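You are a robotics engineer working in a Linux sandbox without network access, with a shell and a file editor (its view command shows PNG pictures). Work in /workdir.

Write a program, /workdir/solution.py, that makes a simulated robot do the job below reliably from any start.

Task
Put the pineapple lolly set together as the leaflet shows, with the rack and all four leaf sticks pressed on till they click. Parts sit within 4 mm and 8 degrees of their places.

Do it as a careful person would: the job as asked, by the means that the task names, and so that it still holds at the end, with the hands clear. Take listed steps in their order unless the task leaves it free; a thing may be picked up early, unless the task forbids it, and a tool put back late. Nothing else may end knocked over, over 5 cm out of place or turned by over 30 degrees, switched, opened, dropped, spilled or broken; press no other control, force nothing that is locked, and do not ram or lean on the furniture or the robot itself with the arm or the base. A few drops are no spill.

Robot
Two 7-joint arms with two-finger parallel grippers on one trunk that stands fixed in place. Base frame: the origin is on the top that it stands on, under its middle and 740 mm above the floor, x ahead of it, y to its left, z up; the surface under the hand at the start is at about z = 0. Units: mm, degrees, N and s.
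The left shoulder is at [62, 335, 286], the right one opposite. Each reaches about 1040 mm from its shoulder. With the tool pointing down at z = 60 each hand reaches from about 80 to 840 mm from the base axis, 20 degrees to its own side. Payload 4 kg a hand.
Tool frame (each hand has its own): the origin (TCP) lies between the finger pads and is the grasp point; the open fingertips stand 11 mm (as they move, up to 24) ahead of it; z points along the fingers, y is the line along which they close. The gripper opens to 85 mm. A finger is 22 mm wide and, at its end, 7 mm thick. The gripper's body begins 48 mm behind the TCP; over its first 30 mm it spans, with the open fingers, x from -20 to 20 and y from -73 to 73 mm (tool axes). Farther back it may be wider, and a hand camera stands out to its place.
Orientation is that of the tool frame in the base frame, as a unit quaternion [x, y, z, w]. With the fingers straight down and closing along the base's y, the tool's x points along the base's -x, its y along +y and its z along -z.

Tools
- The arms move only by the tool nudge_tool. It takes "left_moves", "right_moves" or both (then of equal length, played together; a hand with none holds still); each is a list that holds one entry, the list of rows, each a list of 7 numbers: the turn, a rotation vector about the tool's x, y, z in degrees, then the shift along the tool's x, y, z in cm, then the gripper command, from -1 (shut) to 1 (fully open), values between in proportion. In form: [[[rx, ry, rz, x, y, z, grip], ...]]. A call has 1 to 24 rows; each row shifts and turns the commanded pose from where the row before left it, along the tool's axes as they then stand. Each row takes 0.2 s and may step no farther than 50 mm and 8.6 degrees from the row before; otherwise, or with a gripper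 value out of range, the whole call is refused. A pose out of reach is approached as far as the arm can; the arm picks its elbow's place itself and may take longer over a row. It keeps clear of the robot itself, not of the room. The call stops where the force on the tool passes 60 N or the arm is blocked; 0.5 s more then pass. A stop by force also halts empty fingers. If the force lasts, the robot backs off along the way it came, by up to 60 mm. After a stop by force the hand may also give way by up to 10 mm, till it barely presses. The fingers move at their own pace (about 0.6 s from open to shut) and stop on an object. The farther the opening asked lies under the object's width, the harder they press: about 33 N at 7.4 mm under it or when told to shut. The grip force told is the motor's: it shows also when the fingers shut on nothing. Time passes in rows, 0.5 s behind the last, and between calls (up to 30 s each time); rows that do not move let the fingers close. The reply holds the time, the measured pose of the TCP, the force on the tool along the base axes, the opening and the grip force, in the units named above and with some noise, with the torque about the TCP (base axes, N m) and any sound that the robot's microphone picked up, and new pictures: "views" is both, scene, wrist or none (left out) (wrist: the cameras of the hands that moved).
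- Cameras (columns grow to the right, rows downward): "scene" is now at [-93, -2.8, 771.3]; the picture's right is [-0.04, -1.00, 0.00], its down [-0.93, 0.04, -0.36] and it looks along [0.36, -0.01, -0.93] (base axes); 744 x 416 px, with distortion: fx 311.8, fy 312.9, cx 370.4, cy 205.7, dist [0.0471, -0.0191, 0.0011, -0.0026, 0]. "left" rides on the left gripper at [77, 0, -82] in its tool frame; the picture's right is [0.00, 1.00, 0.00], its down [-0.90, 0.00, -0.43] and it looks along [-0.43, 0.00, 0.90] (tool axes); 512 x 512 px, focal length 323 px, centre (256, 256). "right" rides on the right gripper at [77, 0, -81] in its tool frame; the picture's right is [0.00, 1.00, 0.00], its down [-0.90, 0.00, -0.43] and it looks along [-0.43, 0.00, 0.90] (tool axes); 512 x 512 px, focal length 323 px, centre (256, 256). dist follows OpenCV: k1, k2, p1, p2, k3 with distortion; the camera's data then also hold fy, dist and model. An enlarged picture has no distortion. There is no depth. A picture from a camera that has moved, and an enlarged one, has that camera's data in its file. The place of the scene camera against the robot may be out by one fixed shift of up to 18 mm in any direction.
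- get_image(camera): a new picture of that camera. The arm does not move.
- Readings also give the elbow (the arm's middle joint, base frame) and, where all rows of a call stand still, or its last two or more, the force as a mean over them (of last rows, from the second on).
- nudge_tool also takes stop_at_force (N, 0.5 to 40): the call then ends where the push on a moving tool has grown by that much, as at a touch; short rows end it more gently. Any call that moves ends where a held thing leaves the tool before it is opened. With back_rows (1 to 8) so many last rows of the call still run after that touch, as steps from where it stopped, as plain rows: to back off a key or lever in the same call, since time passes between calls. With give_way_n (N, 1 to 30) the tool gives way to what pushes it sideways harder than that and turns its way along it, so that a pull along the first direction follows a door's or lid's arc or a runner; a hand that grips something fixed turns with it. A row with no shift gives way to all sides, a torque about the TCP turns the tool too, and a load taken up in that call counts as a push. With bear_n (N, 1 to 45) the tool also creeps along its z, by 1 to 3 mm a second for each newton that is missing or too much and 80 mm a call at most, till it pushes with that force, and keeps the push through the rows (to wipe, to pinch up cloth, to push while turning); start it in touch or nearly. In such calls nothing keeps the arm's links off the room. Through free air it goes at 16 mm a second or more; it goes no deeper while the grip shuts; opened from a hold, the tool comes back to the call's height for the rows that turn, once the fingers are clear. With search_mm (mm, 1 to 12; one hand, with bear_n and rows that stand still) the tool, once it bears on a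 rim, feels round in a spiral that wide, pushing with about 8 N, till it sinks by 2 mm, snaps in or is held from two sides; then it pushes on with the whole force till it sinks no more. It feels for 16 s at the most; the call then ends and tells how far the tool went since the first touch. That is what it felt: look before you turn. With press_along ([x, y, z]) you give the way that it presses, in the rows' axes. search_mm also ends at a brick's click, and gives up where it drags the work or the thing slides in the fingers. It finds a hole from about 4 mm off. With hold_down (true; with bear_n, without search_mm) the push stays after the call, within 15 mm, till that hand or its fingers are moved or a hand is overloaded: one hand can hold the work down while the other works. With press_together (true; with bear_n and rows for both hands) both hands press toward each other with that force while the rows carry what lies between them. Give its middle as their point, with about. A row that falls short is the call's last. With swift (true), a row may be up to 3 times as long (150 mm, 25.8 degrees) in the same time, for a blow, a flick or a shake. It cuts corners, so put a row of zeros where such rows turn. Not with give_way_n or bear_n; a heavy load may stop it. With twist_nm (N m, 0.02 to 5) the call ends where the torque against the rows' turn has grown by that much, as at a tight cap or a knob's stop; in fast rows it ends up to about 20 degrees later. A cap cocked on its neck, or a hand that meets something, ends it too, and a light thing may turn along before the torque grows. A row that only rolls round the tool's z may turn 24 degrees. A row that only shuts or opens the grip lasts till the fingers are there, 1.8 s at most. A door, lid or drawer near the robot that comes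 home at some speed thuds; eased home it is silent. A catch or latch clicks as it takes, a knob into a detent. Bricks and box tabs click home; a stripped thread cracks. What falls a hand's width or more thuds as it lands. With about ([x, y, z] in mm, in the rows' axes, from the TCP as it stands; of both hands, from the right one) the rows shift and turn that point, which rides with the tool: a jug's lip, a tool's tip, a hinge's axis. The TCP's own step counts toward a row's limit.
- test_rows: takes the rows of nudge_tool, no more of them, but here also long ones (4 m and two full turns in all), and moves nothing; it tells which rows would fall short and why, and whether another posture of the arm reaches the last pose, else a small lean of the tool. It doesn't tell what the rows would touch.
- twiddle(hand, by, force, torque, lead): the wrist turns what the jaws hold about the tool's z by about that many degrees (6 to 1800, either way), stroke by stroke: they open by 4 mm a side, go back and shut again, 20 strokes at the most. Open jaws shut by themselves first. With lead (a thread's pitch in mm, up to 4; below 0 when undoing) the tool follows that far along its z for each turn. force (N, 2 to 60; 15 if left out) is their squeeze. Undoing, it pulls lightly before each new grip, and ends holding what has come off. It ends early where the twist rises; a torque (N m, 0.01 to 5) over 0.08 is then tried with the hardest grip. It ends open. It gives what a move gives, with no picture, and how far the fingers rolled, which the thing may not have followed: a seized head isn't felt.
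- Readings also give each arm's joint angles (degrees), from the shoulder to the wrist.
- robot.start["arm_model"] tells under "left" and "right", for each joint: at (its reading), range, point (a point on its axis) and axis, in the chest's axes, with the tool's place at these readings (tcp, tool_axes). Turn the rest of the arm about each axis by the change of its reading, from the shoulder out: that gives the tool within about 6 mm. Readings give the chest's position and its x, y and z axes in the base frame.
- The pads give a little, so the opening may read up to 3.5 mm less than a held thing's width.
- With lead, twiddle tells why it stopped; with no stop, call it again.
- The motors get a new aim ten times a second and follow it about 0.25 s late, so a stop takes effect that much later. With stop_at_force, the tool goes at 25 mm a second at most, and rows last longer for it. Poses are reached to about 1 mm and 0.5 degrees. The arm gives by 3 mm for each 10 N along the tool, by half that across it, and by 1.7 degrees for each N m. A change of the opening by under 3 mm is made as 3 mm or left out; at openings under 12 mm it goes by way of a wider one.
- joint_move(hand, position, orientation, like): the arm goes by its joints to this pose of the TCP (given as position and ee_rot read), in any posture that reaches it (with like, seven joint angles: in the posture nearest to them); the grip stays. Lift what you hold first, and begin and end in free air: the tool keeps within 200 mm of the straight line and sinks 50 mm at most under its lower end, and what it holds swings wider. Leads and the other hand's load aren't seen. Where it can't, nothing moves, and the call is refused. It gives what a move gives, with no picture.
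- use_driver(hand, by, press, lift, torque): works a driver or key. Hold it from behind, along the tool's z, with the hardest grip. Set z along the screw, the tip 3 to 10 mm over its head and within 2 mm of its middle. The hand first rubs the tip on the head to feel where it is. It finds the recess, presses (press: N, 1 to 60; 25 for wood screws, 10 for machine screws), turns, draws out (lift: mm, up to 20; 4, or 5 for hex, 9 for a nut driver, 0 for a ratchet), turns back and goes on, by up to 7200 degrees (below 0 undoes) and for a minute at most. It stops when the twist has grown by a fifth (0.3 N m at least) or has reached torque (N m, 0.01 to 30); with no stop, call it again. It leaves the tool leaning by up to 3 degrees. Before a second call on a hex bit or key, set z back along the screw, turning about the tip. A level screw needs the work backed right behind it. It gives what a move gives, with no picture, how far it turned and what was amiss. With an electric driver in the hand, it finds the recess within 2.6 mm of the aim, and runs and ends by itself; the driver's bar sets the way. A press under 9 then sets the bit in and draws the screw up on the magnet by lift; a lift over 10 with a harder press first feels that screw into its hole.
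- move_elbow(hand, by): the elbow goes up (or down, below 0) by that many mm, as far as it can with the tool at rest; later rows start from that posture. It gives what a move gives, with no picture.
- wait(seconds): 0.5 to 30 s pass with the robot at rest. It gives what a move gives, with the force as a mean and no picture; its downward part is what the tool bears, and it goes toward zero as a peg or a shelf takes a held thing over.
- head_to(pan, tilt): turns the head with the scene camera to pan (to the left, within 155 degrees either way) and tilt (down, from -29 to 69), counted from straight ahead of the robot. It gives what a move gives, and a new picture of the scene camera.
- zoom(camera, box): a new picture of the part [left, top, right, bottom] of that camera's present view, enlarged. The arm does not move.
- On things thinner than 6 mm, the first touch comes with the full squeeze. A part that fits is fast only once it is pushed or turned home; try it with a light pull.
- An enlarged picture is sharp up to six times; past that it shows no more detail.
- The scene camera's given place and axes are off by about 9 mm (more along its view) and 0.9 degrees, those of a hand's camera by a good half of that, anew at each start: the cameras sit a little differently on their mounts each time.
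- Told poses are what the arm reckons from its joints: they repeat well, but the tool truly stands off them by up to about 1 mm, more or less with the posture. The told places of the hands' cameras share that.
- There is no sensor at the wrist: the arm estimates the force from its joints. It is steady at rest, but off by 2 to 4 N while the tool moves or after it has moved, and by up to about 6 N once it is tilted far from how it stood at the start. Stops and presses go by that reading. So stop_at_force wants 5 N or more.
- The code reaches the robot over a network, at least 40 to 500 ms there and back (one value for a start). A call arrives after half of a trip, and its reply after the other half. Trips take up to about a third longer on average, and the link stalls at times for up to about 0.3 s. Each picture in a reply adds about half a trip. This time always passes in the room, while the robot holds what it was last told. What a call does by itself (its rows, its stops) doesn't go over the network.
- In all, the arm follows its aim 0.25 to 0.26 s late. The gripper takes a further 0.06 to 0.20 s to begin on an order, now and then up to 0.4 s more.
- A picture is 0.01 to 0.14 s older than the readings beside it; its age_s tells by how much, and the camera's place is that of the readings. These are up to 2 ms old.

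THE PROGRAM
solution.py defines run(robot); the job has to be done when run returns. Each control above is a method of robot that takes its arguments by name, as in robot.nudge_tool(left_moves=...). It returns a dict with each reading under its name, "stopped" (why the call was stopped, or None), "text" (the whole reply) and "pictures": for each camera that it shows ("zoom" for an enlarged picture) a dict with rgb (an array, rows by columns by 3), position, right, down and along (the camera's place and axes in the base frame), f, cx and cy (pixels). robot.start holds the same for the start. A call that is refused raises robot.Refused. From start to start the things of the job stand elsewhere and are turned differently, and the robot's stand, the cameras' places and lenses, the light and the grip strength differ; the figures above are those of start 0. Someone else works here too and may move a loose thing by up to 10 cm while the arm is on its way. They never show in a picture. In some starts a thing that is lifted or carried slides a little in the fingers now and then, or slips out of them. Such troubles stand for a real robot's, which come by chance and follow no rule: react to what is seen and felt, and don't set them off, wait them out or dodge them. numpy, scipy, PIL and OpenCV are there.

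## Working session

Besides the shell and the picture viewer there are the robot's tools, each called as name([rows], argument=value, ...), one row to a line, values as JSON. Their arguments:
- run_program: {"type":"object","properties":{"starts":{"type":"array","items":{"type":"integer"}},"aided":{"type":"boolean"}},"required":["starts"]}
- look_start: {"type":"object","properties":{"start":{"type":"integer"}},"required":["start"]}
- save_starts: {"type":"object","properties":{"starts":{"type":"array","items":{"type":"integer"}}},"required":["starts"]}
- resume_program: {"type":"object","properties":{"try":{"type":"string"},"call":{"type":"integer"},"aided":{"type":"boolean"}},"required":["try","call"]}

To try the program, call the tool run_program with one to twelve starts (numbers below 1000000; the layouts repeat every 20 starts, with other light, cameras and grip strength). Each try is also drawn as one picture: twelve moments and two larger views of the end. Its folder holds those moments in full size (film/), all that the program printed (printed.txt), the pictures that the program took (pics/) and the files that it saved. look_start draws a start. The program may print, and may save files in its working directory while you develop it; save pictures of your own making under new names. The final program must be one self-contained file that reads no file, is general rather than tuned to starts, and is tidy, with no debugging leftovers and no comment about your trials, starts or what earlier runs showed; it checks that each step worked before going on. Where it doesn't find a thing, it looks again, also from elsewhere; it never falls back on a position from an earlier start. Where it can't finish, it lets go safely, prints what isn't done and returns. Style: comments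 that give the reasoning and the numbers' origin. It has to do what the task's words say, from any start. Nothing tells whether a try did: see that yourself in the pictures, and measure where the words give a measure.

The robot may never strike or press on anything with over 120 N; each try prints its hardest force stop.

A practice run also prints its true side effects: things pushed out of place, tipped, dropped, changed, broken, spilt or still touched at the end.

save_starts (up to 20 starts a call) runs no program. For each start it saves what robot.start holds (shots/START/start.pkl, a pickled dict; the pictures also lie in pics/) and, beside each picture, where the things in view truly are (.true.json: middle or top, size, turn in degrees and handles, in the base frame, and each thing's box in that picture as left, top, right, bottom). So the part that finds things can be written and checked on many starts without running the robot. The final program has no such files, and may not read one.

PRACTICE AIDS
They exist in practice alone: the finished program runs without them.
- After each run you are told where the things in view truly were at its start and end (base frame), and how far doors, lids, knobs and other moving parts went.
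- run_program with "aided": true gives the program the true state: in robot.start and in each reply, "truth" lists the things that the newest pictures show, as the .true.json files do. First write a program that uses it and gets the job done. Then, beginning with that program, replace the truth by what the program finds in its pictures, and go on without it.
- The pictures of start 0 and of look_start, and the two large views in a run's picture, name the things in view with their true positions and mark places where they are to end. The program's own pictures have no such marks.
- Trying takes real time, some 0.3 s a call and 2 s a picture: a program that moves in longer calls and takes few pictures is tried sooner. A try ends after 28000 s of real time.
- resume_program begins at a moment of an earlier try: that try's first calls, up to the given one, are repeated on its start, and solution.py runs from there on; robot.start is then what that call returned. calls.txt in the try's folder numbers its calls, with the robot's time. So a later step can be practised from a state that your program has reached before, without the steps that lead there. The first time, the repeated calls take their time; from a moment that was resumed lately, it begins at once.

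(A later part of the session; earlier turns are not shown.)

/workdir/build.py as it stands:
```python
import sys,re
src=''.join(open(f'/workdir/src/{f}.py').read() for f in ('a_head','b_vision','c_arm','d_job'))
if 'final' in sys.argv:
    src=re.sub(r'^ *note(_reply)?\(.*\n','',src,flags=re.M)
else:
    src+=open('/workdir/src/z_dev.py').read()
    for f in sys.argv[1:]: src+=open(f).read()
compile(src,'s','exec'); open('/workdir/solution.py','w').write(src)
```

```bash
cd /workdir && sed -n 420,700p src/d_job.py; cat src/z_dev.py src/x_drop.py tmp/cfg.py lg.sh
```

```text
        note('held', kind, inverse(part) @ seen, seen, support)
        part = seen if support > 0.3 else part
        taker.close_on(kind, part, grasp(kind, part, lean), GRIP_WIDTH[kind])
        taker.source = giver.source
        giver.let_go()
        giver.move(stepped(giver.aim, [0, 0, -70, 0, 0, 0]), step=15)
        self.park(giver)
        taker.swing(shifted(self.look_pose(kind, taker.held, self.place_for(taker, slot)), 20 * Z))
        return taker

    def fetch(self, kind, slot):
        """Pick up a loose part so that it can go in upright. Returns the hand that has it."""
        places = self.loose[kind]
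        # Whatever lies on the set goes first; else they are taken from left to right, like the holes.
        index = max(range(len(places)), key=lambda i: (self.from_stand(places[i]) < STAND_RADIUS + 20, places[i][1]))
        near = places[index]

        def standing(picture, part, reach=25):
            return next(iter(find_standing(picture, kind, part[:2, 3], reach, WAITING[kind])), None)

        def leaning(picture, part):
            pose, support = fit([picture], kind, part, (3, 3, 1, 1, 1, 3 if kind == 'rack' else 0.01), reaches=(4, 2.5, 1.5, 1))
            note('standing', kind, pose, support)
            return pose if support > 0.25 else None

        part = upright(near, WAITING[kind])
        plan = self.from_stand(near) > STAND_RADIUS + 20 and self.plan_grasp(kind, part, slot)
        if plan:  # a first look from high up, as the head's places are out by up to 30
            self.come_over(plan[0], grasp(kind, spun(part, plan[1]), plan[2]))
            part = standing(plan[0].look(), part, reach=45)
        see = standing
        if not plan or part is None:
            pictures = self.look_round(np.append(near, 40))
            others = [pose for pose in find_standing(pictures[0], kind, near, 150, WAITING[kind])
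                      if np.linalg.norm(pose[:2, 3] - near) > 45]
            known = self.known_shapes(kind, 4) + [shape for pose in others for shape in part_shapes(kind, pose, 4)]
            part, cover = find_fallen(pictures, kind, near, known)
            if cover < 0.5 or np.linalg.norm(part[:2, 3] - near) > 95:
                raise Trouble(f'the {kind} is not where it was seen')
            see = leaning
        places[index] = part[:2, 3]
        if kind == 'stick' and see is standing and self.holders:
            self.holders[np.argmin([np.linalg.norm(place - part[:2, 3]) for place in self.holders])] = part[:2, 3]
        upright_enough = kind == 'rack' or tilt_of(part) < 42
        hand = self.take_upright(kind, part, slot, see) if upright_enough else self.take_lying(kind, part)
        del places[index]
        return hand

    def put_back(self, hand):
        """Lower the held part to where it came from until it rests on something, and let go."""
        self.park(self.other(hand))
        part = hand.pose @ hand.held
        over = upright(hand.source, self.carry_height(hand.kind), yaw_of(part)) @ inverse(hand.held)
        if hand.holds_from_side():
            over = frame([*hand.source, TRAVEL_HEIGHT], pointing_down(self.yaws(hand, hand.source)[0]))
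        hand.rise()
        hand.move(over, within=15)
        hand.advance(shifted(over, (15 - over[2, 3]) * Z), 4, force=6)
        hand.let_go()
        hand.rise()

    # ---- putting it in

    def place_for(self, hand, slot):
        target = self.plan_place(hand, hand.kind, hand.held, slot)
        if target is None:
            raise Trouble(f'the {hand.side} hand does not reach the seat of the {hand.kind}')
        return target

    def see_held(self, hand, picture):
        """Bring the part's pose in the fingers up to date."""
        hand.check_hold()
        pose, support = fit_held(picture, hand.kind, hand.pose @ hand.held, hand.pose)
        note('held', hand.kind, inverse(hand.pose @ hand.held) @ pose, pose, support)
        if support < 0.25:
            raise Trouble(f'the {hand.kind} is not to be made out in the fingers')
        hand.held = inverse(hand.pose) @ pose

    def see_seat(self, hand, slot, picture, target, close):
        """The part's pose in its seat, brought up to date from this picture."""
        if hand.kind == 'rack' and close:  # the peg is hidden, but the foot shows through the holes
            foot, support = fit([picture], 'stand', self.stand, STANDING, reaches=(3, 1.5, 1))
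            note('seat', foot, support)
            if support < 0.12:
                raise Trouble('the stand is not where it was')
            return upright(foot[:2, 3], SEATED['rack'], yaw_of(target))
        if hand.kind == 'rack':
            self.see_stand(hand, picture, 110)
            return upright(self.stand[:2, 3], SEATED['rack'], yaw_of(target) + wrapped(yaw_of(self.stand) - yaw_of(target), 90))
        self.see_set([picture])
        place = self.slot_place(slot)
        if hand.kind == 'stick':  # the mould has a millimetre of play in its hole
            mould, support = fit([picture], 'mould', upright(place, SEATED['mould']), STANDING, reaches=(3, 1.5, 1))
            note('standing', 'mould', mould, support)
            if support < 0.25:
                raise Trouble('the mould for the stick is not open to view')
            place = mould[:2, 3]
        return upright(place, SEATED[hand.kind], yaw_of(target))

    def line_up(self, hand, slot):
        """Bring the held part just over its seat. Returns the part's pose once it is home."""
        kind = hand.kind
        hand.move(shifted(hand.aim, max(self.carry_height(kind) - (hand.pose @ hand.held)[2, 3], 0) * Z), step=20)
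        hand.check_hold()
        target = self.place_for(hand, slot)
        self.park(self.other(hand))
        hand.move(self.look_pose(kind, hand.held, target))
        picture = hand.look()
        self.see_held(hand, picture)
        target = self.see_seat(hand, slot, picture, target, close=False)
        hand.move(shifted(target, (self.carry_height(kind) - target[2, 3]) * Z) @ inverse(hand.held))
        for _ in range(4):
            hand.move(shifted(target, HOVER[kind] * Z) @ inverse(hand.held), step=5, force=GUARD)
            picture = hand.look()
            self.see_held(hand, picture)
            target = self.see_seat(hand, slot, picture, target, close=True)
            distance, angle = apart(hand.pose @ hand.held, shifted(target, HOVER[kind] * Z))
            note('hover', distance, angle)
            if distance < 3 and angle < 3:  # the arm does no better than a millimetre, and the chamfers take the rest
                return target
            if np.linalg.norm((hand.pose @ hand.held - target)[:2, 3]) > 12:  # too far to go at this height
                break
        raise Trouble(f'the {kind} does not stay in line with its seat')

    def press(self, hand, home, stopped):
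        """Press a rack or a stick down, harder each time, until it clicks. Returns whether it did."""
        short = lambda: hand.pose[2, 3] - home[2, 3]
        clicked = not stopped and hand.advance(shifted(home, -12 * Z), 1, force=10)[1]
        if not clicked and short() > 3:
            hand.check_hold()
            clicked = hand.feel()
        for force in (16, 24, 34):  # push fits take 30 N at the most
            if clicked or short() > 12:
                break
            hand.check_hold()
            clicked = hand.advance(shifted(hand.aim, -20 * Z), 1, force=force)[1]
        return clicked

    def put(self, hand, slot):
        """Put the held part into its seat. One that was taken from a seat only needs setting straight and pressing."""
        kind, part = hand.kind, hand.pose @ hand.held
        resting = [each for each in self.free_slots(kind) if np.linalg.norm(part[:3, 3] - self.seat(kind, each)) < 9]
        if resting:
            slot, target = resting[0], frame(self.seat(kind, resting[0]), turn(Z, yaw_of(part)))
        else:
            target = self.line_up(hand, slot)
        home = target @ inverse(hand.held)
        stopped, clicked = hand.advance(shifted(home, 6 * Z), 4, force=6)
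        hand.check_hold()
        if kind != 'mould':
            clicked = clicked or self.press(hand, home, stopped)
        elif not stopped:
            hand.advance(shifted(home, -10 * Z), 1.5, force=5)
        hand.check_hold()
        short = hand.pose[2, 3] - home[2, 3]  # this reads within 2.5 mm for parts that are home
        note('left', short, clicked)
        if not clicked and short > (3 if resting else 8):
            raise Trouble(f'the {kind} did not go down into its seat')
        hand.let_go()
        # A part that stays flush and silent under the hardest press, from a second grasp too, had clicked already.
        if not (clicked or resting or kind == 'mould'):
            raise Trouble(f'the {kind} did not click')
        if kind == 'rack':
            self.rack_on = True
        else:
            self.slots[slot] = kind
        self.troubles = 0
        hand.rise()

    # ---- the whole

    def free_slots(self, kind):
        """The seats that wait for this kind of part, in the leaflet's order: from one side to the other."""
        if kind == 'rack':
            return [] if self.rack_on else [None]
        free = [slot for slot in range(4) if self.slots[slot] == COMES_AFTER[kind]]
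        return sorted(free, key=lambda slot: -self.slot_place(slot)[1])

    def next_kind(self):
        return next((kind for kind in ('rack', 'mould', 'stick') if self.free_slots(kind)), None)

    def prepare(self, kind):
        """Calibrate each wrist camera on the rack, one while it waits and one once it is on; and see how the peg is turned."""
        if all(hand.mount is None for hand in self.hands):
            rough = self.loose['rack'][0]
            shift = self.calibrate(self.hands_for(rough)[0], rough, WAITING['rack'])[:2, 3] - rough
            if np.linalg.norm(shift) > 45:  # more than the head camera is out by
                raise Trouble('the rack has been moved')
            self.head_shift[:2] = shift
            self.leaflet, self.stand = shifted(self.leaflet, self.head_shift), shifted(self.stand, self.head_shift)
            self.holders = [place + shift for place in self.holders]
            self.loose = {each: [place + shift for place in places] for each, places in self.loose.items()}
        if not self.peg_seen:
            hand = self.hands_for(self.stand[:2, 3])[0]
            if not self.go_to_see(hand, np.append(self.stand[:2, 3], 50), 215, 6, offset=45 + 30 * (self.troubles % 3)):
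                raise Trouble('the stand is out of reach')
            self.see_stand(hand, hand.look(), 120)
        for hand in self.hands:
            if self.rack_on and hand.mount is None:
                self.calibrate(hand, self.stand[:2, 3], SEATED['rack'])

    def step(self, kind):
        slot = self.free_slots(kind)[0]
        hand = next((hand for hand in self.hands if hand.kind), None)
        if hand is None:
            if not self.loose[kind]:
                self.search(kind)
            self.prepare(kind)
            hand = self.fetch(kind, slot)
        if hand.holds_from_side():
            hand = self.hand_over(hand, slot)
        self.put(hand, slot)

    def take_stock(self):
        """Get the hands clear, and see afresh how things stand."""
        for hand in self.hands:
            hand.play([np.zeros(6)])
            hand.aim = hand.pose
        for hand in sorted(self.hands, key=lambda hand: hand.holds()):
            if not hand.holds() and hand.opening < 30:
                hand.let_go()
            hand.rise()
        self.survey()
        if self.rack_on and all(hand.mount is not None for hand in self.hands):
            self.inspect()
        for hand in self.hands:
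            # A hold that has failed three times is given up for a fresh one.
            if hand.kind and (self.troubles % 3 == 0 or hand.kind != self.next_kind()):
                self.put_back(hand)
                self.survey()

    def work(self):
        """Put parts in until a look at the finished set finds nothing amiss, or trouble persists. Returns the last trouble."""
        last, in_hand, checks = None, False, 0
        for _ in range(40):  # nine parts, and ample room for mishaps
            try:
                if not in_hand:
                    self.take_stock()
                    in_hand = True
                if self.next_kind():
                    self.step(self.next_kind())
                    continue
                self.inspect()
                checks += 1
                if not self.next_kind() or checks == 4:
                    break
            except Trouble as trouble:
                note('trouble', trouble)
                last, in_hand, self.troubles = trouble, False, self.troubles + 1
                if self.troubles > 8:
                    break
        return last

    def run(self):
        last = self.work()
        for hand in self.hands:
            try:
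                if hand.holds():
                    self.put_back(hand)
                self.park(hand)
            except Trouble as trouble:
                print(f'The {hand.side} hand did not get clear: {trouble}.')
        note('done', self.rack_on, self.slots)
        if self.next_kind():
            moulds, sticks = self.slots.count(None), 4 - self.slots.count('stick')
            print(f'Not done: {int(not self.rack_on)} rack, {moulds} moulds and {sticks} sticks are not in place ({last}).')


def run(robot):
    Job(robot).run()


# ---- development only
import time as _time
np.set_printoptions(precision=2, suppress=True, linewidth=250)
MODEL9={'left': {'at': [24.97, 38.03, -16.43, 45.22, 10.17, 97.68, 143.38], 'range': [[-175.0, 175.0], [-126.0, 126.0], [-175.0, 175.0], [2.0, 145.0], [-175.0, 175.0], [-117.0, 117.0], [-175.0, 175.0]], 'point': [[60.0, 330.0, -128.3], [62.3, 334.9, 0.0], [182.5, 285.9, 165.8], [296.1, 226.3, 332.6], [457.9, 98.1, 361.9], [542.0, 35.3, 376.2], [542.2, 35.0, 208.8]], 'axis': [[0.0, 0.0, -1.0], [0.4221, 0.9066, 0.0], [0.5585, -0.26, 0.7877], [0.6068, 0.7755, -0.1743], [0.7948, -0.5915, 0.1353], [0.597, 0.8023, 0.0007], [0.0018, -0.0005, -1.0]], 'slides': [False, False, False, False, False, False, False], 'tcp': [542.4, 35.0, 66.7], 'tool_axes': [[-1.0, 0.0005, -0.0018], [0.0005, 1.0, -0.0005], [0.0018, -0.0005, -1.0]]}, 'right': {'at': [-52.78, 45.38, -93.97, 102.79, 45.6, 83.83, 130.8], 'range': [[-175.0, 175.0], [-126.0, 126.0], [-175.0, 175.0], [2.0, 145.0], [-175.0, 175.0], [-117.0, 117.0], [-175.0, 175.0]], 'point': [[60.0, -330.0, -128.3], [55.7, -333.3, 0.0], [141.2, -456.4, 147.8], [228.7, -572.3, 300.1], [361.3, -412.3, 282.2], [430.1, -332.6, 270.8], [430.0, -332.5, 103.4]], 'axis': [[0.0, 0.0, 1.0], [0.7963, 0.6049, 0.0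], [-0.4305, 0.5668, -0.7024], [-0.479, 0.5161, 0.7101], [-0.6507, -0.7517, 0.1075], [-0.7561, 0.6544, -0.0003], [-0.0003, 0.0002, 1.0]], 'slides': [False, False, False, False, False, False, False], 'tcp': [430.1, -332.5, -38.7], 'tool_axes': [[-1.0, 0.0013, -0.0003], [0.0013, 1.0, -0.0002], [0.0003, -0.0002, -1.0]]}}
_S = {'truth': None, 'n': 0}
def _fmt(a):
    if isinstance(a, np.ndarray) and a.shape == (4, 4): return f"<{a[:3,3]} y{yaw_of(a):.1f} t{tilt_of(a):.1f}>"
    if isinstance(a, (float, np.floating)): return f"{a:.2f}"
    if isinstance(a, dict): return ' '.join(f"{k}:{_fmt(v)}" for k, v in a.items())
    if isinstance(a, (list, tuple)): return '[' + ' '.join(_fmt(v) for v in a) + ']'
    return str(a)
def note(*a):
    extra = ''
    poses = [p for p in a if isinstance(p, np.ndarray) and p.shape == (4, 4)]
    if _S['truth'] and poses and a[0] in ('held', 'standing', 'peg', 'seat', 'mount', 'lying'):
        name = {'rack': 'lolly rack', 'mould': 'lolly mould', 'stick': 'leaf stick'}.get(a[1] if isinstance(a[1], str) else '', 'lolly rack' if a[0] == 'mount' else 'lolly stand')
        c = [t for t in _S['truth'] if t['name'] == name]
        if c:
            mid = carry(poses[-1], {'lolly rack': 7, 'lolly mould': -36, 'leaf stick': -10.5, 'lolly stand': 26.5}[name] * Z)
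            t = min(c, key=lambda t: np.linalg.norm(mid - t['centre']))
            extra = f"ERR {(mid - t['centre']).round(1)} true yaw {wrapped(t['yaw'], 90)} tilt {t['tilt']}"
    print(f"#{_S['n']}", *[_fmt(x) for x in a], extra, file=_LOG, flush=True)
    if a[0] in ('trouble', 'done'): print(f"#{_S['n']}", *[_fmt(x) for x in a])
_LOG = open('moves.txt', 'w')
def note_reply(hand):
    r = hand.reply; s = hand.side
    extra = [t[:90] for t in r['text'].split('\n') if not t.startswith(('left_', 'right_', 'clock', 'chest', 'head', 'left joints', 'right joints', 'stops so'))]
    print(f"  .{_S['n']} {s[0]} t{r['clock']} {r[s+'_position']} y{yaw_of(hand.pose):.0f} q{np.round(r[s+'_joint angles']).astype(int).tolist()} e{np.round(r[s+'_elbow']).astype(int).tolist()} F{r[s+'_force']} w{r[s+'_width']}", *extra, file=_LOG, flush=True)
class _Spy:
    def __init__(s, robot): s._r = robot; s.start = dict(robot.start); s.start.setdefault('arm_model', MODEL9); s.Refused = robot.Refused
    def __getattr__(s, name):
        def call(**kw):
            _S['n'] += 1
            r = getattr(s._r, name)(**kw)
            if r.get('truth') and r.get('pictures'): _S['truth'] = r['truth']
            r.pop('truth', None)
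            return r
        return call
_run = run
def run(robot):
    t = _time.time()
    try:
        _run(_Spy(robot))
        tr = robot.get_image(camera='scene').get('truth')
        if tr:
            st = [t for t in tr if t['name'] == 'lolly rack'][0]; H = carry(upright(st['centre'], 0, st['yaw']), HOLES)
            print('#9999 END', [(t['name'][-5:], round(float(np.linalg.norm(H[:, :2] - t['centre'][:2], axis=1).min()), 1), t['centre'][2], t['tilt']) for t in tr if t['name'] in ('lolly mould', 'leaf stick')], file=_LOG, flush=True)
    except SystemExit: pass
    finally:
        log = f'real {_time.time() - t:.0f} s cpu {_time.process_time():.0f}'; print(log)

# ---- practice only: open the fingers on the way, to try the recovery
import zlib
_D = {}
_line_up, _move = Job.line_up, Hand.move
def _lu(self, hand, slot):
    if 'rng' not in _D:
        _D['rng'] = np.random.default_rng(zlib.crc32(self.robot.start['pictures']['scene']['rgb'].tobytes()) + SEED); _D['done'] = set()
    key = (hand.kind, slot); _D['at'] = None
    if key not in _D['done']:
        _D['done'].add(key)
        if _D['rng'].random() < P_DROP[hand.kind]: _D['at'] = int(_D['rng'].choice(PHASES)); _D['share'] = _D['rng'].uniform(0.1, 1)
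    _D['n'] = 0
    try: return _line_up(self, hand, slot)
    finally: _D['at'] = None
def _mv(self, goal, *a, **k):
    if self.kind and _D.get('at') is not None:
        if _D['n'] == _D['at']:
            s = self.aim; f = _D['share']
            _move(self, frame(s[:3, 3] + f * (goal[:3, 3] - s[:3, 3]), s[:3, :3] @ turn(turn_of(s[:3, :3].T @ goal[:3, :3]), f)), *a, **k)
            note('done', 'TESTDROP', self.kind, _D['at'], self.pose[:3, 3].round()); self.grip(self.width + 6); self.grip(0)
        _D['n'] += 1
    return _move(self, goal, *a, **k)
Job.line_up, Hand.move = _lu, _mv
SEED=0; P_DROP={'rack':.3,'mould':.25,'stick':.25}; PHASES=[0,1,1,1,2,3]
#!/bin/bash
# lg.sh run from to [full]
f=$(ls -d runs/$1*)/moves.txt
python3 - "$f" "${2:-0}" "${3:-9999}" "$4" <<'P'
import sys,re
f,a,b,full=sys.argv[1],int(sys.argv[2]),int(sys.argv[3]),sys.argv[4]
for l in open(f):
    m=re.match(r' *[#.](\d+)',l)
    if m and a<=int(m.group(1))<=b:
        if full=='n' and l.startswith('  .'): continue
        if full!='q': l=re.sub(r' q\[[^]]*\] e\[[^]]*\]','',l)
        l=re.sub(r'stopped in row (\d+) \(\w+ hand\): the force on the tool changed.*',r'STOP \1',l)
        print(l.rstrip()[:230])
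P
```

```bash
cd /workdir && cat src/b_vision.py
```

```text
# ---------------------------------------------------------------- seeing

class Picture:
    """A picture without distortion. `mount` (six numbers) corrects the camera's told pose.

    `fingers` are clouds of points, each a convex piece of the gripper, that may hide things.
    """

    def __init__(self, data, mount=np.zeros(6), fingers=()):
        axes = Rotation.from_matrix(np.column_stack([data['right'], data['down'], data['along']])).as_matrix()
        self.told = frame(data['position'], axes)
        self.pose = stepped(self.told, mount)
        self.f = data['f']
        self.centre = np.array([data['cx'], data['cy']]) - 0.5  # array indices count from the first pixel's middle
        rgb = data['rgb'].astype(np.float32)
        red, green, blue = cv2.split(rgb)
        self.size = np.array(red.shape[::-1])
        self.free = ~self.covered(fingers)
        # How much of each part's own colour a pixel has. As a share of its brightness that is about 0.6 on the parts,
        # in sun or shade, and under 0.25 (yellow, in warm light) or 0.1 on the table and the trays.
        self.level = {'stand': rgb.mean(2), 'rack': np.minimum(green, blue) - red,
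                      'mould': np.minimum(red, green) - blue, 'stick': green - np.maximum(red, blue)}
        self.mask = {kind: (self.level[kind] > share * (rgb.max(2) + 8)).astype(np.float32)
                     for kind, share in (('rack', 0.3), ('mould', 0.4), ('stick', 0.24))}

    @property
    def eye(self):
        return self.pose[:3, 3]

    def project(self, points, camera=None):
        local = carry(inverse(self.pose if camera is None else camera), points)
        return self.centre + self.f * local[..., :2] / np.maximum(local[..., 2:], 1.0)

    def pixel_size(self, points):
        return np.maximum((points - self.eye) @ self.pose[:3, 2], 1.0) / self.f

    def shows(self, pixels, margin=0):
        return ((pixels >= margin) & (pixels <= self.size - 1 - margin)).all(-1)

    def reveals(self, points):
        pixels = self.project(points)
        columns, rows = pixels.round().clip(0, self.size - 1).astype(int).T
        return self.shows(pixels, 3) & self.free[rows, columns]

    def ray(self, pixel):
        return unit(self.pose[:3, :3] @ np.append((np.asarray(pixel) - self.centre) / self.f, 1.0))

    def at_height(self, pixel, height):
        ray = self.ray(pixel)
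        return self.eye + ray * (height - self.eye[2]) / ray[2]

    def covered(self, shapes):
        """The pixels that these convex shapes take up."""
        image = np.zeros(self.size[::-1], np.uint8)
        for shape in shapes:
            ahead = shape[(shape - self.eye) @ self.pose[:3, 2] > 10]
            if len(ahead):
                cv2.fillConvexPoly(image, cv2.convexHull((8 * self.project(ahead)).astype(np.int32)), 1, shift=3)
        return image.view(bool)

    def plan_view(self, image, low, high, height, step):
        """The image laid onto a level plane: rows run along x and columns along y, from `low` to `high`."""
        xs, ys = np.meshgrid(np.arange(low[0], high[0], step), np.arange(low[1], high[1], step), indexing='ij')
        return sample(image, self.project(np.dstack([xs, ys, np.full_like(xs, height)])))


def sample(image, pixels):
    """Values at a two-dimensional array of pixels; NaN outside the picture."""
    return cv2.remap(image, pixels.astype(np.float32), None, cv2.INTER_LINEAR, borderValue=np.nan)


def ring(radius, count, centre=(0, 0, 0), hole=False):
    """Points on a level circle, their tangents, and the directions that lead off the part."""
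    out = spokes(count)
    return radius * out + centre, np.cross(Z, out), -out if hole else out


def sharp_arc(eye, radius, count, **where):
    """The part of a top face's round edge whose wall is out of sight; a wall in deep shade blurs the rest."""
    points, tangents, outward = ring(radius, count, **where)
    sharp = ((eye - points) * outward).sum(1) < 0
    return points[sharp], tangents[sharp], outward[sharp]


def body_points(body, count=48):
    return (body[:, 1, None, None] * spokes(count) + body[:, 0, None, None] * Z).reshape(-1, 3)


def part_shapes(kind, pose, margin=0.0):
    """Points round each convex piece of a part, grown by `margin`."""
    grown = [np.vstack([body + [margin, margin], body + [-margin, margin]]) if margin else body for body in BODIES[kind]]
    return [carry(pose, body_points(body, 16)) for body in grown]


def sighted(eye, points):
    """Points as seen from `eye`, on a plane through the origin that faces it."""
    across = np.linalg.svd(eye[None])[2][1:]
    return ((points - eye) @ across.T * (eye @ eye / ((eye - points) @ eye))[:, None]).astype(np.float32)


def silhouette(eye, body, spacing=1.3, beside=()):
    """Evenly spaced points round a convex body as seen from `eye`, with tangents and outward directions.

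    Points that overlap the bodies `beside` it are left out: those have the same colour.
    """
    points = body_points(body)
    corners = points[cv2.convexHull(sighted(eye, points), returnPoints=False)[:, 0]]
    corners = np.vstack([corners, corners[:1]])
    run = np.append(0, np.linalg.norm(np.diff(sighted(eye, corners), axis=0), axis=1).cumsum())
    even = np.column_stack([np.interp(np.arange(0, run[-1], spacing), run, values) for values in corners.T])
    free = np.ones(len(even), bool)
    for other in beside:
        hull = cv2.convexHull(sighted(eye, body_points(other)))
        free &= [cv2.pointPolygonTest(hull, point, True) < -0.7 for point in sighted(eye, even).tolist()]
    return even[free], unit(np.roll(even, -1, 0) - np.roll(even, 1, 0))[free], unit(even - points.mean(0))[free]


def outline(kind, eye, whole):
    """Points, tangents and outward directions of the edges seen from `eye`, all in the part's frame.

    `whole` adds the part's lower end, which a holder or the rack hides when it stands in one.
    """
    if kind == 'stand':
        pieces = [ring(STAND_RADIUS, 160)]
    elif kind == 'rack':
        pieces = [sharp_arc(eye, RACK_RADIUS, 160)] + [sharp_arc(eye, HOLE_RADIUS, 64, centre=hole, hole=True) for hole in HOLES]
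    elif kind == 'mould':
        pieces = [silhouette(eye, MOULD_BODY) if whole else sharp_arc(eye, RIM_RADIUS, 90)]
        if eye[2] > 0.25 * np.linalg.norm(eye):
            pieces.append(ring(BORE_RADIUS, 90, hole=True))
    else:
        pieces = [silhouette(eye, CAP_BODY, beside=(CROWN_BODY, STEM_BODY))]
        if whole:
            pieces.append(silhouette(eye, STEM_BODY, 0.8, beside=(CAP_BODY,)))
    return [np.vstack(column) for column in zip(*pieces)]


def find_edges(picture, kind, pose, reach, whole):
    """For each outline point, the nearest steep fall of the part's colour within `reach` mm across the outline.

    Returns the points that have one (part's frame), those pixels, the directions across, and the count in view.
    """
    local, tangents, outward = outline(kind, carry(inverse(pose), picture.eye), whole)
    in_view = picture.reveals(carry(pose, local))
    local, tangents, outward = local[in_view], tangents[in_view], outward[in_view]
    if len(local) < 10:
        return local[:0], np.zeros((0, 2)), np.zeros((0, 2)), len(local)
    points = carry(pose, local)
    pixels = picture.project(points)
    across = unit(picture.project(carry(pose, local + 0.1 * tangents)) - pixels)[:, ::-1] * [1, -1]
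    across *= np.sign(((picture.project(carry(pose, local + 0.1 * outward)) - pixels) * across).sum(1))[:, None]
    span = max(reach / np.median(picture.pixel_size(points)), 2.0)
    offsets = np.arange(-span - 3, span + 3.1, 0.5)
    profile = sample(picture.level[kind], pixels[:, None] + offsets[None, :, None] * across[:, None])
    fall = np.nan_to_num(-2 * gaussian_filter1d(profile, 1.8, axis=1, order=1, mode='nearest'))
    peaks = np.zeros_like(fall)
    peaks[:, 1:-1] = fall[:, 1:-1] * (fall[:, 1:-1] >= fall[:, 2:]) * (fall[:, 1:-1] > fall[:, :-2])
    peaks *= np.clip(1 - 0.6 * (offsets / span) ** 2, 0, 1) * (abs(offsets) <= span)
    rows, best = np.arange(len(local)), peaks.argmax(1).clip(1, len(offsets) - 2)
    before, peak, after = fall[rows, best - 1], fall[rows, best], fall[rows, best + 1]
    found = offsets[best] + 0.25 * (before - after) / np.minimum(before - 2 * peak + after, -1e-6)
    good = (peaks[rows, best] > 0) & (peak > 2.5)  # grey levels a pixel; grain alone stays under that
    if kind != 'stand':
        good &= sample(picture.mask[kind], (pixels + (found - 2)[:, None] * across)[None])[0] > 0.5
    return local[good], (pixels + found[:, None] * across)[good], across[good], len(local)


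def misfit(picture, pose, edges, camera=None):
    """How far the outline lies from the edges found, in pixels."""
    local, pixels, across = edges[:3]
    return ((picture.project(carry(pose, local), camera) - pixels) * across).sum(1)


def fit(pictures, kind, guess, slack, reaches=(5, 3, 1.5, 1), whole=False):
    """The pose near `guess` whose outline matches the pictures, and the share of the outline that they bear out.

    `slack` tells how far the guess may be out, along and about the part's own axes. Edges far from the outline get no
    weight, so fingers and other parts may hide some of it.
    """
    step, support = np.zeros(6), 0.0
    for reach in reaches:
        pose = stepped(guess, step)
        edges = [find_edges(picture, kind, pose, reach, whole) for picture in pictures]
        if sum(len(each[0]) for each in edges) < 15:
            return pose, 0.0
        scale = np.concatenate([p.pixel_size(carry(pose, e[0])) for p, e in zip(pictures, edges)])

        def errors(trial):
            return scale * np.concatenate([misfit(p, stepped(guess, trial), e) for p, e in zip(pictures, edges)])

        error = errors(step)
        slopes = np.column_stack([(errors(step + 0.01 * axis) - error) / 0.01 for axis in np.eye(6)])
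        stiffness = np.diag((0.5 / np.asarray(slack, float)) ** 2)
        change = np.zeros(6)
        for cut in reach * np.array([1.5, 1.0, 0.7, 0.6, 0.6]):
            weights = np.clip(1 - ((error + slopes @ change) / cut) ** 2, 0, 1) ** 2
            weighted = slopes.T * weights
            change = -np.linalg.solve(weighted @ slopes + stiffness, weighted @ error + stiffness @ step)
        step = step + change
        # Soft silhouettes are found less exactly than the edges of flat faces.
        support = (abs(errors(step)) < np.maximum(0.8 if whole else 0.4, 0.7 * scale)).sum() / sum(each[3] for each in edges)
    return stepped(guess, step), support


STANDING = (10, 10, 2, 0.01, 0.01, 0.01)  # the slack of a round part that stands upright at a known height
RACK_FLAT = (10, 10, 2, 0.01, 0.01, 10)


def fit_held(picture, kind, expected, tool):
    """The pose of a part in the fingers, and its support.

    Its weight may draw it out along its axis; to move it sideways or swivel it takes a knock. One view hardly tells a
    swivel from a change of distance, so such a pose has to fit clearly better to be believed.
    """
    level = frame(axes=turn(Z, yaw_of(inverse(expected) @ tool)))  # y along the jaws, whatever the part's own turn
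    trials = [((0, 0, 0), True), *[((0, 0, -slide), True) for slide in (5, 10, 15, 20)], ((0, 0, 0), False)]
    trials += [((swivel, sideways, -slide), False) for swivel in (0, -10, 10, -22, 22) for sideways in (-5, 5) for slide in (0, 9)]
    best = -1.0, 0.0, expected
    for (swivel, sideways, slide), straight in trials:
        guess = stepped(expected @ level, [sideways, 0, slide, 0, swivel, 0]) @ inverse(level)
        slack = (1.5, 1.5, 3, 0.3, 0.3, 3) if straight else (4, 4, 5, 5, 5, 5) if kind == 'rack' else (4, 1.5, 5, 1, 5, 0.01)
        pose, support = fit([picture], kind, guess, slack, (4, 2.5, 1.5, 1) if straight else (6, 4, 2.5, 1.5, 1), whole=True)
        moved = inverse(expected) @ pose
        score = support - 0.03 * min(tilt_of(moved), 7) - 0.01 * np.linalg.norm(moved[:2, 3]) - 0.003 * abs(moved[2, 3])
        if score > best[0]:
            best = score, support, pose
        if best[1] > 0.7:
            break
    return best[2], best[1]


def round_places(picture, kind, near, reach, height, step=1.5):
    """Places within `reach` of `near` where a part's circle shows at that height, the clearest first."""
    radius = {'stand': STAND_RADIUS, 'rack': RACK_RADIUS, 'mould': (RIM_RADIUS + BORE_RADIUS) / 2, 'stick': CAP_RADIUS}[kind]
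    border = int((radius + 8) / step) + 1
    low = np.asarray(near[:2]) - reach - border * step
    view = lambda image: picture.plan_view(image, low, 2 * np.asarray(near[:2]) - low, height, step)
    level, mask = view(picture.level[kind]), view(picture.mask.get(kind, picture.level[kind]))
    count = len(level) - 2 * border

    def around(image, offset):
        row, column = border + np.round(offset[:2] / step).astype(int)
        return image[row:row + count, column:column + count]

    votes = np.zeros((count, count), np.float32)
    for out in spokes(32):
        if kind == 'stand':  # white against the grey table
            votes += around(level, (radius - 4) * out) > 1.15 * around(level, (radius + 4) * out)
        elif kind == 'mould':  # a rim that is brighter than the bore, and mostly than what lies outside
            rim = np.where(around(mask, radius * out) > 0.5, around(level, radius * out), np.nan)
            votes += 0.6 * (rim > 1.15 * around(level, (radius - 4) * out))
            votes += 0.4 * (rim > 1.3 * around(level, (radius + 4) * out))
        else:
            votes += (around(mask, (radius - 3.5) * out) > 0.5) & (around(mask, (radius + 3.5) * out) < 0.5)
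    votes = cv2.GaussianBlur(votes / 32, (0, 0), 1.5 / step)
    peaks = np.argwhere((votes > 0.35) & (votes == cv2.dilate(votes, np.ones((15, 15)))))
    return [low + (border + peak) * step for peak in sorted(peaks, key=lambda peak: -votes[tuple(peak)])[:6]]


def rack_yaw(picture, pose):
    """The turn, within a quarter, that puts the most of the rack's colour between its holes and the least in them."""
    band = np.vstack([radius * spokes(180)[None] for radius in (36, 46, 56)])
    seen = np.nan_to_num(sample(picture.mask['rack'], picture.project(carry(pose, band))), nan=0.4).mean(0)
    return np.degrees(np.angle((seen * np.exp(4j * np.radians(np.arange(0, 360, 2)))).sum())) / 4


def find_standing(picture, kind, near, reach, height):
    """The poses of the upright parts of one kind within `reach` of a place, the nearest first."""
    found = []
    for place in round_places(picture, kind, near, reach, height):
        if kind == 'rack':
            pose, support = fit([picture], kind, upright(place, height, rack_yaw(picture, upright(place, height))), RACK_FLAT)
        else:
            pose, support = fit([picture], kind, upright(place, height), STANDING)
        note('standing', kind, pose, support)
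        if support > 0.4 and abs(pose[2, 3] - height) < 7:
            found.append(pose)
    return sorted(found, key=lambda pose: np.linalg.norm(pose[:2, 3] - near[:2]))


def peg_edges(picture, pose, eye):
    """The visible edges of the square peg as pairs of pixels, and their lengths. `eye` decides what is visible."""
    corners = np.array([[1, 1, 0], [-1, 1, 0], [-1, -1, 0], [1, -1, 0.0]])
    top = PEG_TOP_HALF * corners + (PEG_TOP - FOOT_TOP) * Z
    neck, root = (PEG_HALF * corners + (height - FOOT_TOP) * Z for height in (PEG_TOP - PEG_CHAMFER, SHOULDER_TOP))
    facing = [(eye - root[i]) @ (corners[i] + corners[i - 1]) > 0 for i in range(4)]
    edges = [pair for i in range(4) for pair in ((top[i], top[i - 1]), (neck[i], neck[i - 1]), (top[i], neck[i]))]
    edges += [(root[i], root[i - 1]) for i in range(4) if facing[i]]
    edges += [(root[i], neck[i]) for i in range(4) if facing[i] or facing[(i + 1) % 4]]
    return picture.project(carry(pose, edges))


def points_along(ends, shares):
    return ends[:, :1] + np.asarray(shares)[None, :, None] * (ends[:, 1:] - ends[:, :1])


def find_peg(picture, place):
    """The stand's pose from an enlarged picture of its peg, and the share of the peg's edges that bear it out.

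    The peg is white on white, so its edges are faint and of either sign: the slope across each is averaged along it.
    A search through all turns, with the slopes capped so that no hard shadow outvotes the rest, precedes the fit.
    """
    size = picture.pixel_size(np.append(place[:2], PEG_TOP))
    bright = np.log(picture.level['stand'] + 5)
    slopes = [cv2.Sobel(cv2.GaussianBlur(bright, (0, 0), 0.2 / size), cv2.CV_32F, *order) / (8 * size)
              for order in ((1, 0), (0, 1))]
    shifts = np.dstack(np.meshgrid(*[np.arange(-2.0, 2.1, 0.2) / size] * 2)).reshape(-1, 1, 2)
    trials = []
    for yaw in np.arange(0, 90, 2.0):
        pose = upright(place, FOOT_TOP, yaw)
        ends = peg_edges(picture, pose, carry(inverse(pose), picture.eye))
        run, along = ends[:, 1] - ends[:, 0], points_along(ends, np.linspace(0.08, 0.92, 12)).reshape(1, -1, 2)
        dx, dy = (np.nan_to_num(sample(slope, along + shifts)).reshape(len(shifts), -1, 12) for slope in slopes)
        strength = np.tanh(abs(np.median(dx * unit(run)[:, 1:] - dy * unit(run)[:, :1], axis=2)) / 0.08)
        scores = strength @ np.minimum(np.linalg.norm(run, axis=1) * size, 10)
        top = picture.project(np.append(place[:2], PEG_TOP)) + shifts[scores.argmax(), 0]
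        trials.append((scores.max(), *picture.at_height(top, PEG_TOP)[:2], yaw))
    found = np.array(max(trials)[1:])
    eye = carry(inverse(upright(found, FOOT_TOP, found[2])), picture.eye)
    edges_at = lambda values: peg_edges(picture, upright(values, FOOT_TOP, values[2]), eye)
    for reach in (0.7, 0.5, 0.3):
        ends = edges_at(found)
        across = np.repeat(unit(ends[:, 1] - ends[:, 0])[:, ::-1] * [1, -1], 2, axis=0)  # each edge in two halves
        halves = points_along(ends, np.linspace(0.12, 0.88, 32)).reshape(-1, 16, 2)
        offsets = np.arange(-reach / size - 3, reach / size + 3, 0.25)
        pixels = halves[:, :, None] + offsets[:, None] * across[:, None, None]
        profile = sample(bright, pixels.reshape(-1, len(offsets), 2)).reshape(-1, 16, len(offsets)).mean(1)
        steep = np.nan_to_num(abs(gaussian_filter1d(profile, 4, order=1, mode='nearest'))) * (abs(offsets) < reach / size)
        seen = halves.mean(1) + offsets[steep.argmax(1), None] * across
        weights = np.minimum(steep.max(1) / 0.0025, 1)  # full from a slope of 1 % a pixel
        errors = lambda values: size * ((points_along(edges_at(values), (0.304, 0.696)).reshape(-1, 2) - seen) * across).sum(1)
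        found = least_squares(lambda values: weights * errors(values), found, loss='cauchy', f_scale=0.08).x
    return upright(found, FOOT_TOP, found[2]), (weights * (abs(errors(found)) < 0.12)).mean()


def fit_mount(views, rack):
    """The wrist camera's mounting error that makes several views of the resting rack agree, and what is left over."""

    def errors(unknown):
        pose = stepped(rack, unknown[6:])
        return np.concatenate([misfit(picture, pose, edges, stepped(picture.told, unknown[:6]))
                               for picture, edges in views])

    # The mount is out by some 5 mm (more along the view) and half a degree; the rack lies level at a known height.
    slack = np.array([5, 5, 8, 0.5, 0.5, 0.5, 50, 50, 0.5, 0.1, 0.1, 10])
    result = least_squares(lambda unknown: np.append(errors(unknown) / 5, unknown / slack / 5), np.zeros(12),
                           loss='soft_l1', f_scale=0.2)
    return result.x[:6], stepped(rack, result.x[6:]), np.percentile(abs(errors(result.x)), 80)


def find_leaflet(picture):
    """The leaflet's frame: the middle of its foot, which is the one long edge between dark table and bright paper."""
    low, step, best = np.array([300.0, -500.0]), 3.0, (0.0, None)
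    view = np.nan_to_num(picture.plan_view(picture.level['stand'], low, (640, 560), 0.0, step))
    rise = np.clip(np.log(np.roll(view, -2, 0) + 5) - np.log(np.roll(view, 2, 0) + 5), -0.25, 0.25)[:-2]
    for yaw in range(-8, 9):
        line = np.zeros((31, int(2 * LEAFLET_HALF / step) + 1), np.float32)
        columns = np.arange(line.shape[1])
        line[np.round(15 - (columns - columns.mean()) * np.tan(np.radians(yaw))).astype(int), columns] = 1
        score = cv2.filter2D(rise, -1, line, borderType=cv2.BORDER_CONSTANT)[2:]
        peak = np.unravel_index(score.argmax(), score.shape)
        if score[peak] > best[0]:
            best = score[peak], upright(low + (np.array(peak) + [2, 0]) * step, 0.0, yaw)
    return best[1]


def colour_patches(picture, kind, known):
    """The pixels of each patch of a part's colour on the table, leaving out those that the `known` shapes cover."""
    mask = cv2.morphologyEx(picture.mask[kind].astype(np.uint8), cv2.MORPH_CLOSE, np.ones((3, 3)))
    mask = cv2.morphologyEx(mask * ~picture.covered(known), cv2.MORPH_OPEN, np.ones((3, 3)))
    count, labels, stats, middles = cv2.connectedComponentsWithStats(mask)
    patches = []
    for label in range(1, count):
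        place = picture.at_height(middles[label], 30.0)
        area = stats[label, cv2.CC_STAT_AREA] * picture.pixel_size(place) ** 2
        # The smallest view of a part, a stick from the side, has about 1300 mm2. The table ends 650 to either side.
        if area > 400 and -50 < place[0] < 680 and abs(place[1]) < 680:
            patches.append(np.argwhere(labels == label)[:, ::-1])
    return patches


def crossing(eyes, rays):
    """The point nearest to several lines of sight, and the most that one of them misses it by."""
    across = [np.eye(3) - np.outer(ray, ray) for ray in rays]
    point = np.linalg.solve(sum(across) + 1e-6 * np.eye(3), sum(matrix @ eye for matrix, eye in zip(across, eyes)))
    return point, max(np.linalg.norm(matrix @ (point - eye)) for matrix, eye in zip(across, eyes))


def find_fallen(pictures, kind, near, known):
    """The pose of the part nearest to a place, however it lies, and how well it covers its patches (0 to 1).

    The pictures are from different sides. The lines of sight to the part's colour cross near its middle; from there
    its model is turned every way until it covers the same pixels. What the `known` shapes cover does not count.
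    """
    views = [(picture, patches, picture.free & ~picture.covered(known)) for picture in pictures
             if (patches := colour_patches(picture, kind, known))]
    if len(views) < 2:
        return None, 0.0
    eyes, options = [view[0].eye for view in views], []
    for patches in itertools.product(*[view[1] for view in views]):
        point, miss = crossing(eyes, [view[0].ray(patch.mean(0)) for view, patch in zip(views, patches)])
        options.append((4 * miss + np.linalg.norm(point[:2] - near[:2]) + 4 * abs(point[2] - point[2].clip(0, 130)), point, patches))
    _, middle, patches = min(options, key=lambda option: option[0])
    seen = [np.zeros(view[2].shape, np.uint8) for view in views]
    for image, patch in zip(seen, patches):  # a rack's holes and a mould's dark bore are filled in
        if kind == 'stick':
            image[patch[:, 1], patch[:, 0]] = 1
        else:
            cv2.fillConvexPoly(image, cv2.convexHull(patch.astype(np.int32)), 1)
    shapes, half_way = part_shapes(kind, np.eye(4)), {'rack': 0.0, 'mould': -34.0, 'stick': 3.0}[kind]

    def pose_at(values):
        axis = unit(values[3:])
        return framed(values[:3] - half_way * axis, axis, np.cross(Z, axis) + 0.01 * Y)

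    def mismatch(values):
        pose, both, either = pose_at(values), 0, 1
        for (picture, _, free), image in zip(views, seen):
            model = picture.covered([carry(pose, shape) for shape in shapes])
            both += np.count_nonzero(model & image.view(bool) & free)
            either += np.count_nonzero((model | image.view(bool)) & free)
        return 1 - both / either

    rises = (90, 70) if kind == 'rack' else (90, 60, 20, 0, -20, -90)
    starts = [np.append(middle, 50 * turn(Z, yaw) @ turn(Y, -rise) @ X)  # an axis of length 50 makes the six alike in scale
              for rise in rises for yaw in range(0, 360, 20 if abs(rise) < 90 else 360)]
    starts.sort(key=mismatch)
    # A part's two ends look much alike, so the best start that points the other way is followed up too.
    starts = starts[:2] + [start for start in starts if start[3:] @ starts[0][3:] < 0][:1]
    results = [minimize(mismatch, start, method='Nelder-Mead',
                        options={'initial_simplex': start + np.vstack([np.zeros(6), 7 * np.eye(6)]), 'maxfev': 260})
               for start in starts]
    best = min(results, key=lambda result: result.fun)
    pose, pictures = pose_at(best.x), [view[0] for view in views]
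    if kind == 'rack':
        pose = stepped(pose, [0, 0, 0, 0, 0, rack_yaw(pictures[0], pose)])
    exact, support = fit(pictures, kind, pose, (3, 3, 3, 4, 4, 8 if kind == 'rack' else 0.01), (4, 2.5, 1.5, 1), whole=True)
    note('lying', kind, pose, 1 - best.fun, exact, support)
    return exact if support > 0.35 else pose, 1 - best.fun
```

```bash
cd /workdir && python3 build.py && grep -c TESTDROP solution.py; cat summ.py; ls runs | tail -15
```

```text
0
import sys,re,glob,numpy as np
for d in sorted(glob.glob(f'runs/{sys.argv[1]}*'),key=lambda s:int(s.split('start')[1])):
    out=[]; feels=0
    for l in open(d+'/moves.txt'):
        m=re.match(r'#(\d+) held (\w+) <\[([^]]*)\] y(\S+) t(\S+)>.*> (\S+)(.*)',l)
        if m:
            v=np.array(m.group(3).split(),float)
            if np.linalg.norm(v)>2.6 or float(m.group(5))>3.5 or abs(float(m.group(4)))>2: out.append(f"#{m.group(1)} {m.group(2)} d{v} y{m.group(4)} t{m.group(5)} s{m.group(6)}{m.group(7).replace('true ','')}")
        if re.match(r'#\d+ (trouble|done|END)',l): out.append(l.strip()[:200])
        if 'first touch' in l: feels+=1
        elif 'stopped' in l and 'force on the tool changed' not in l or ('heard' in l and 'snap' not in l): out.append(re.sub(r' q\[.* w',' w',l.strip())[:200])
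    print(d,'feels',feels); print('\n'.join('   '+o for o in out))
019_start15
019_start16
019_start17
019_start18
019_start19
019_start22
019_start23
019_start25
019_start7
020_start0
020_start14
020_start17
020_start3
020_start5
020_start8
```

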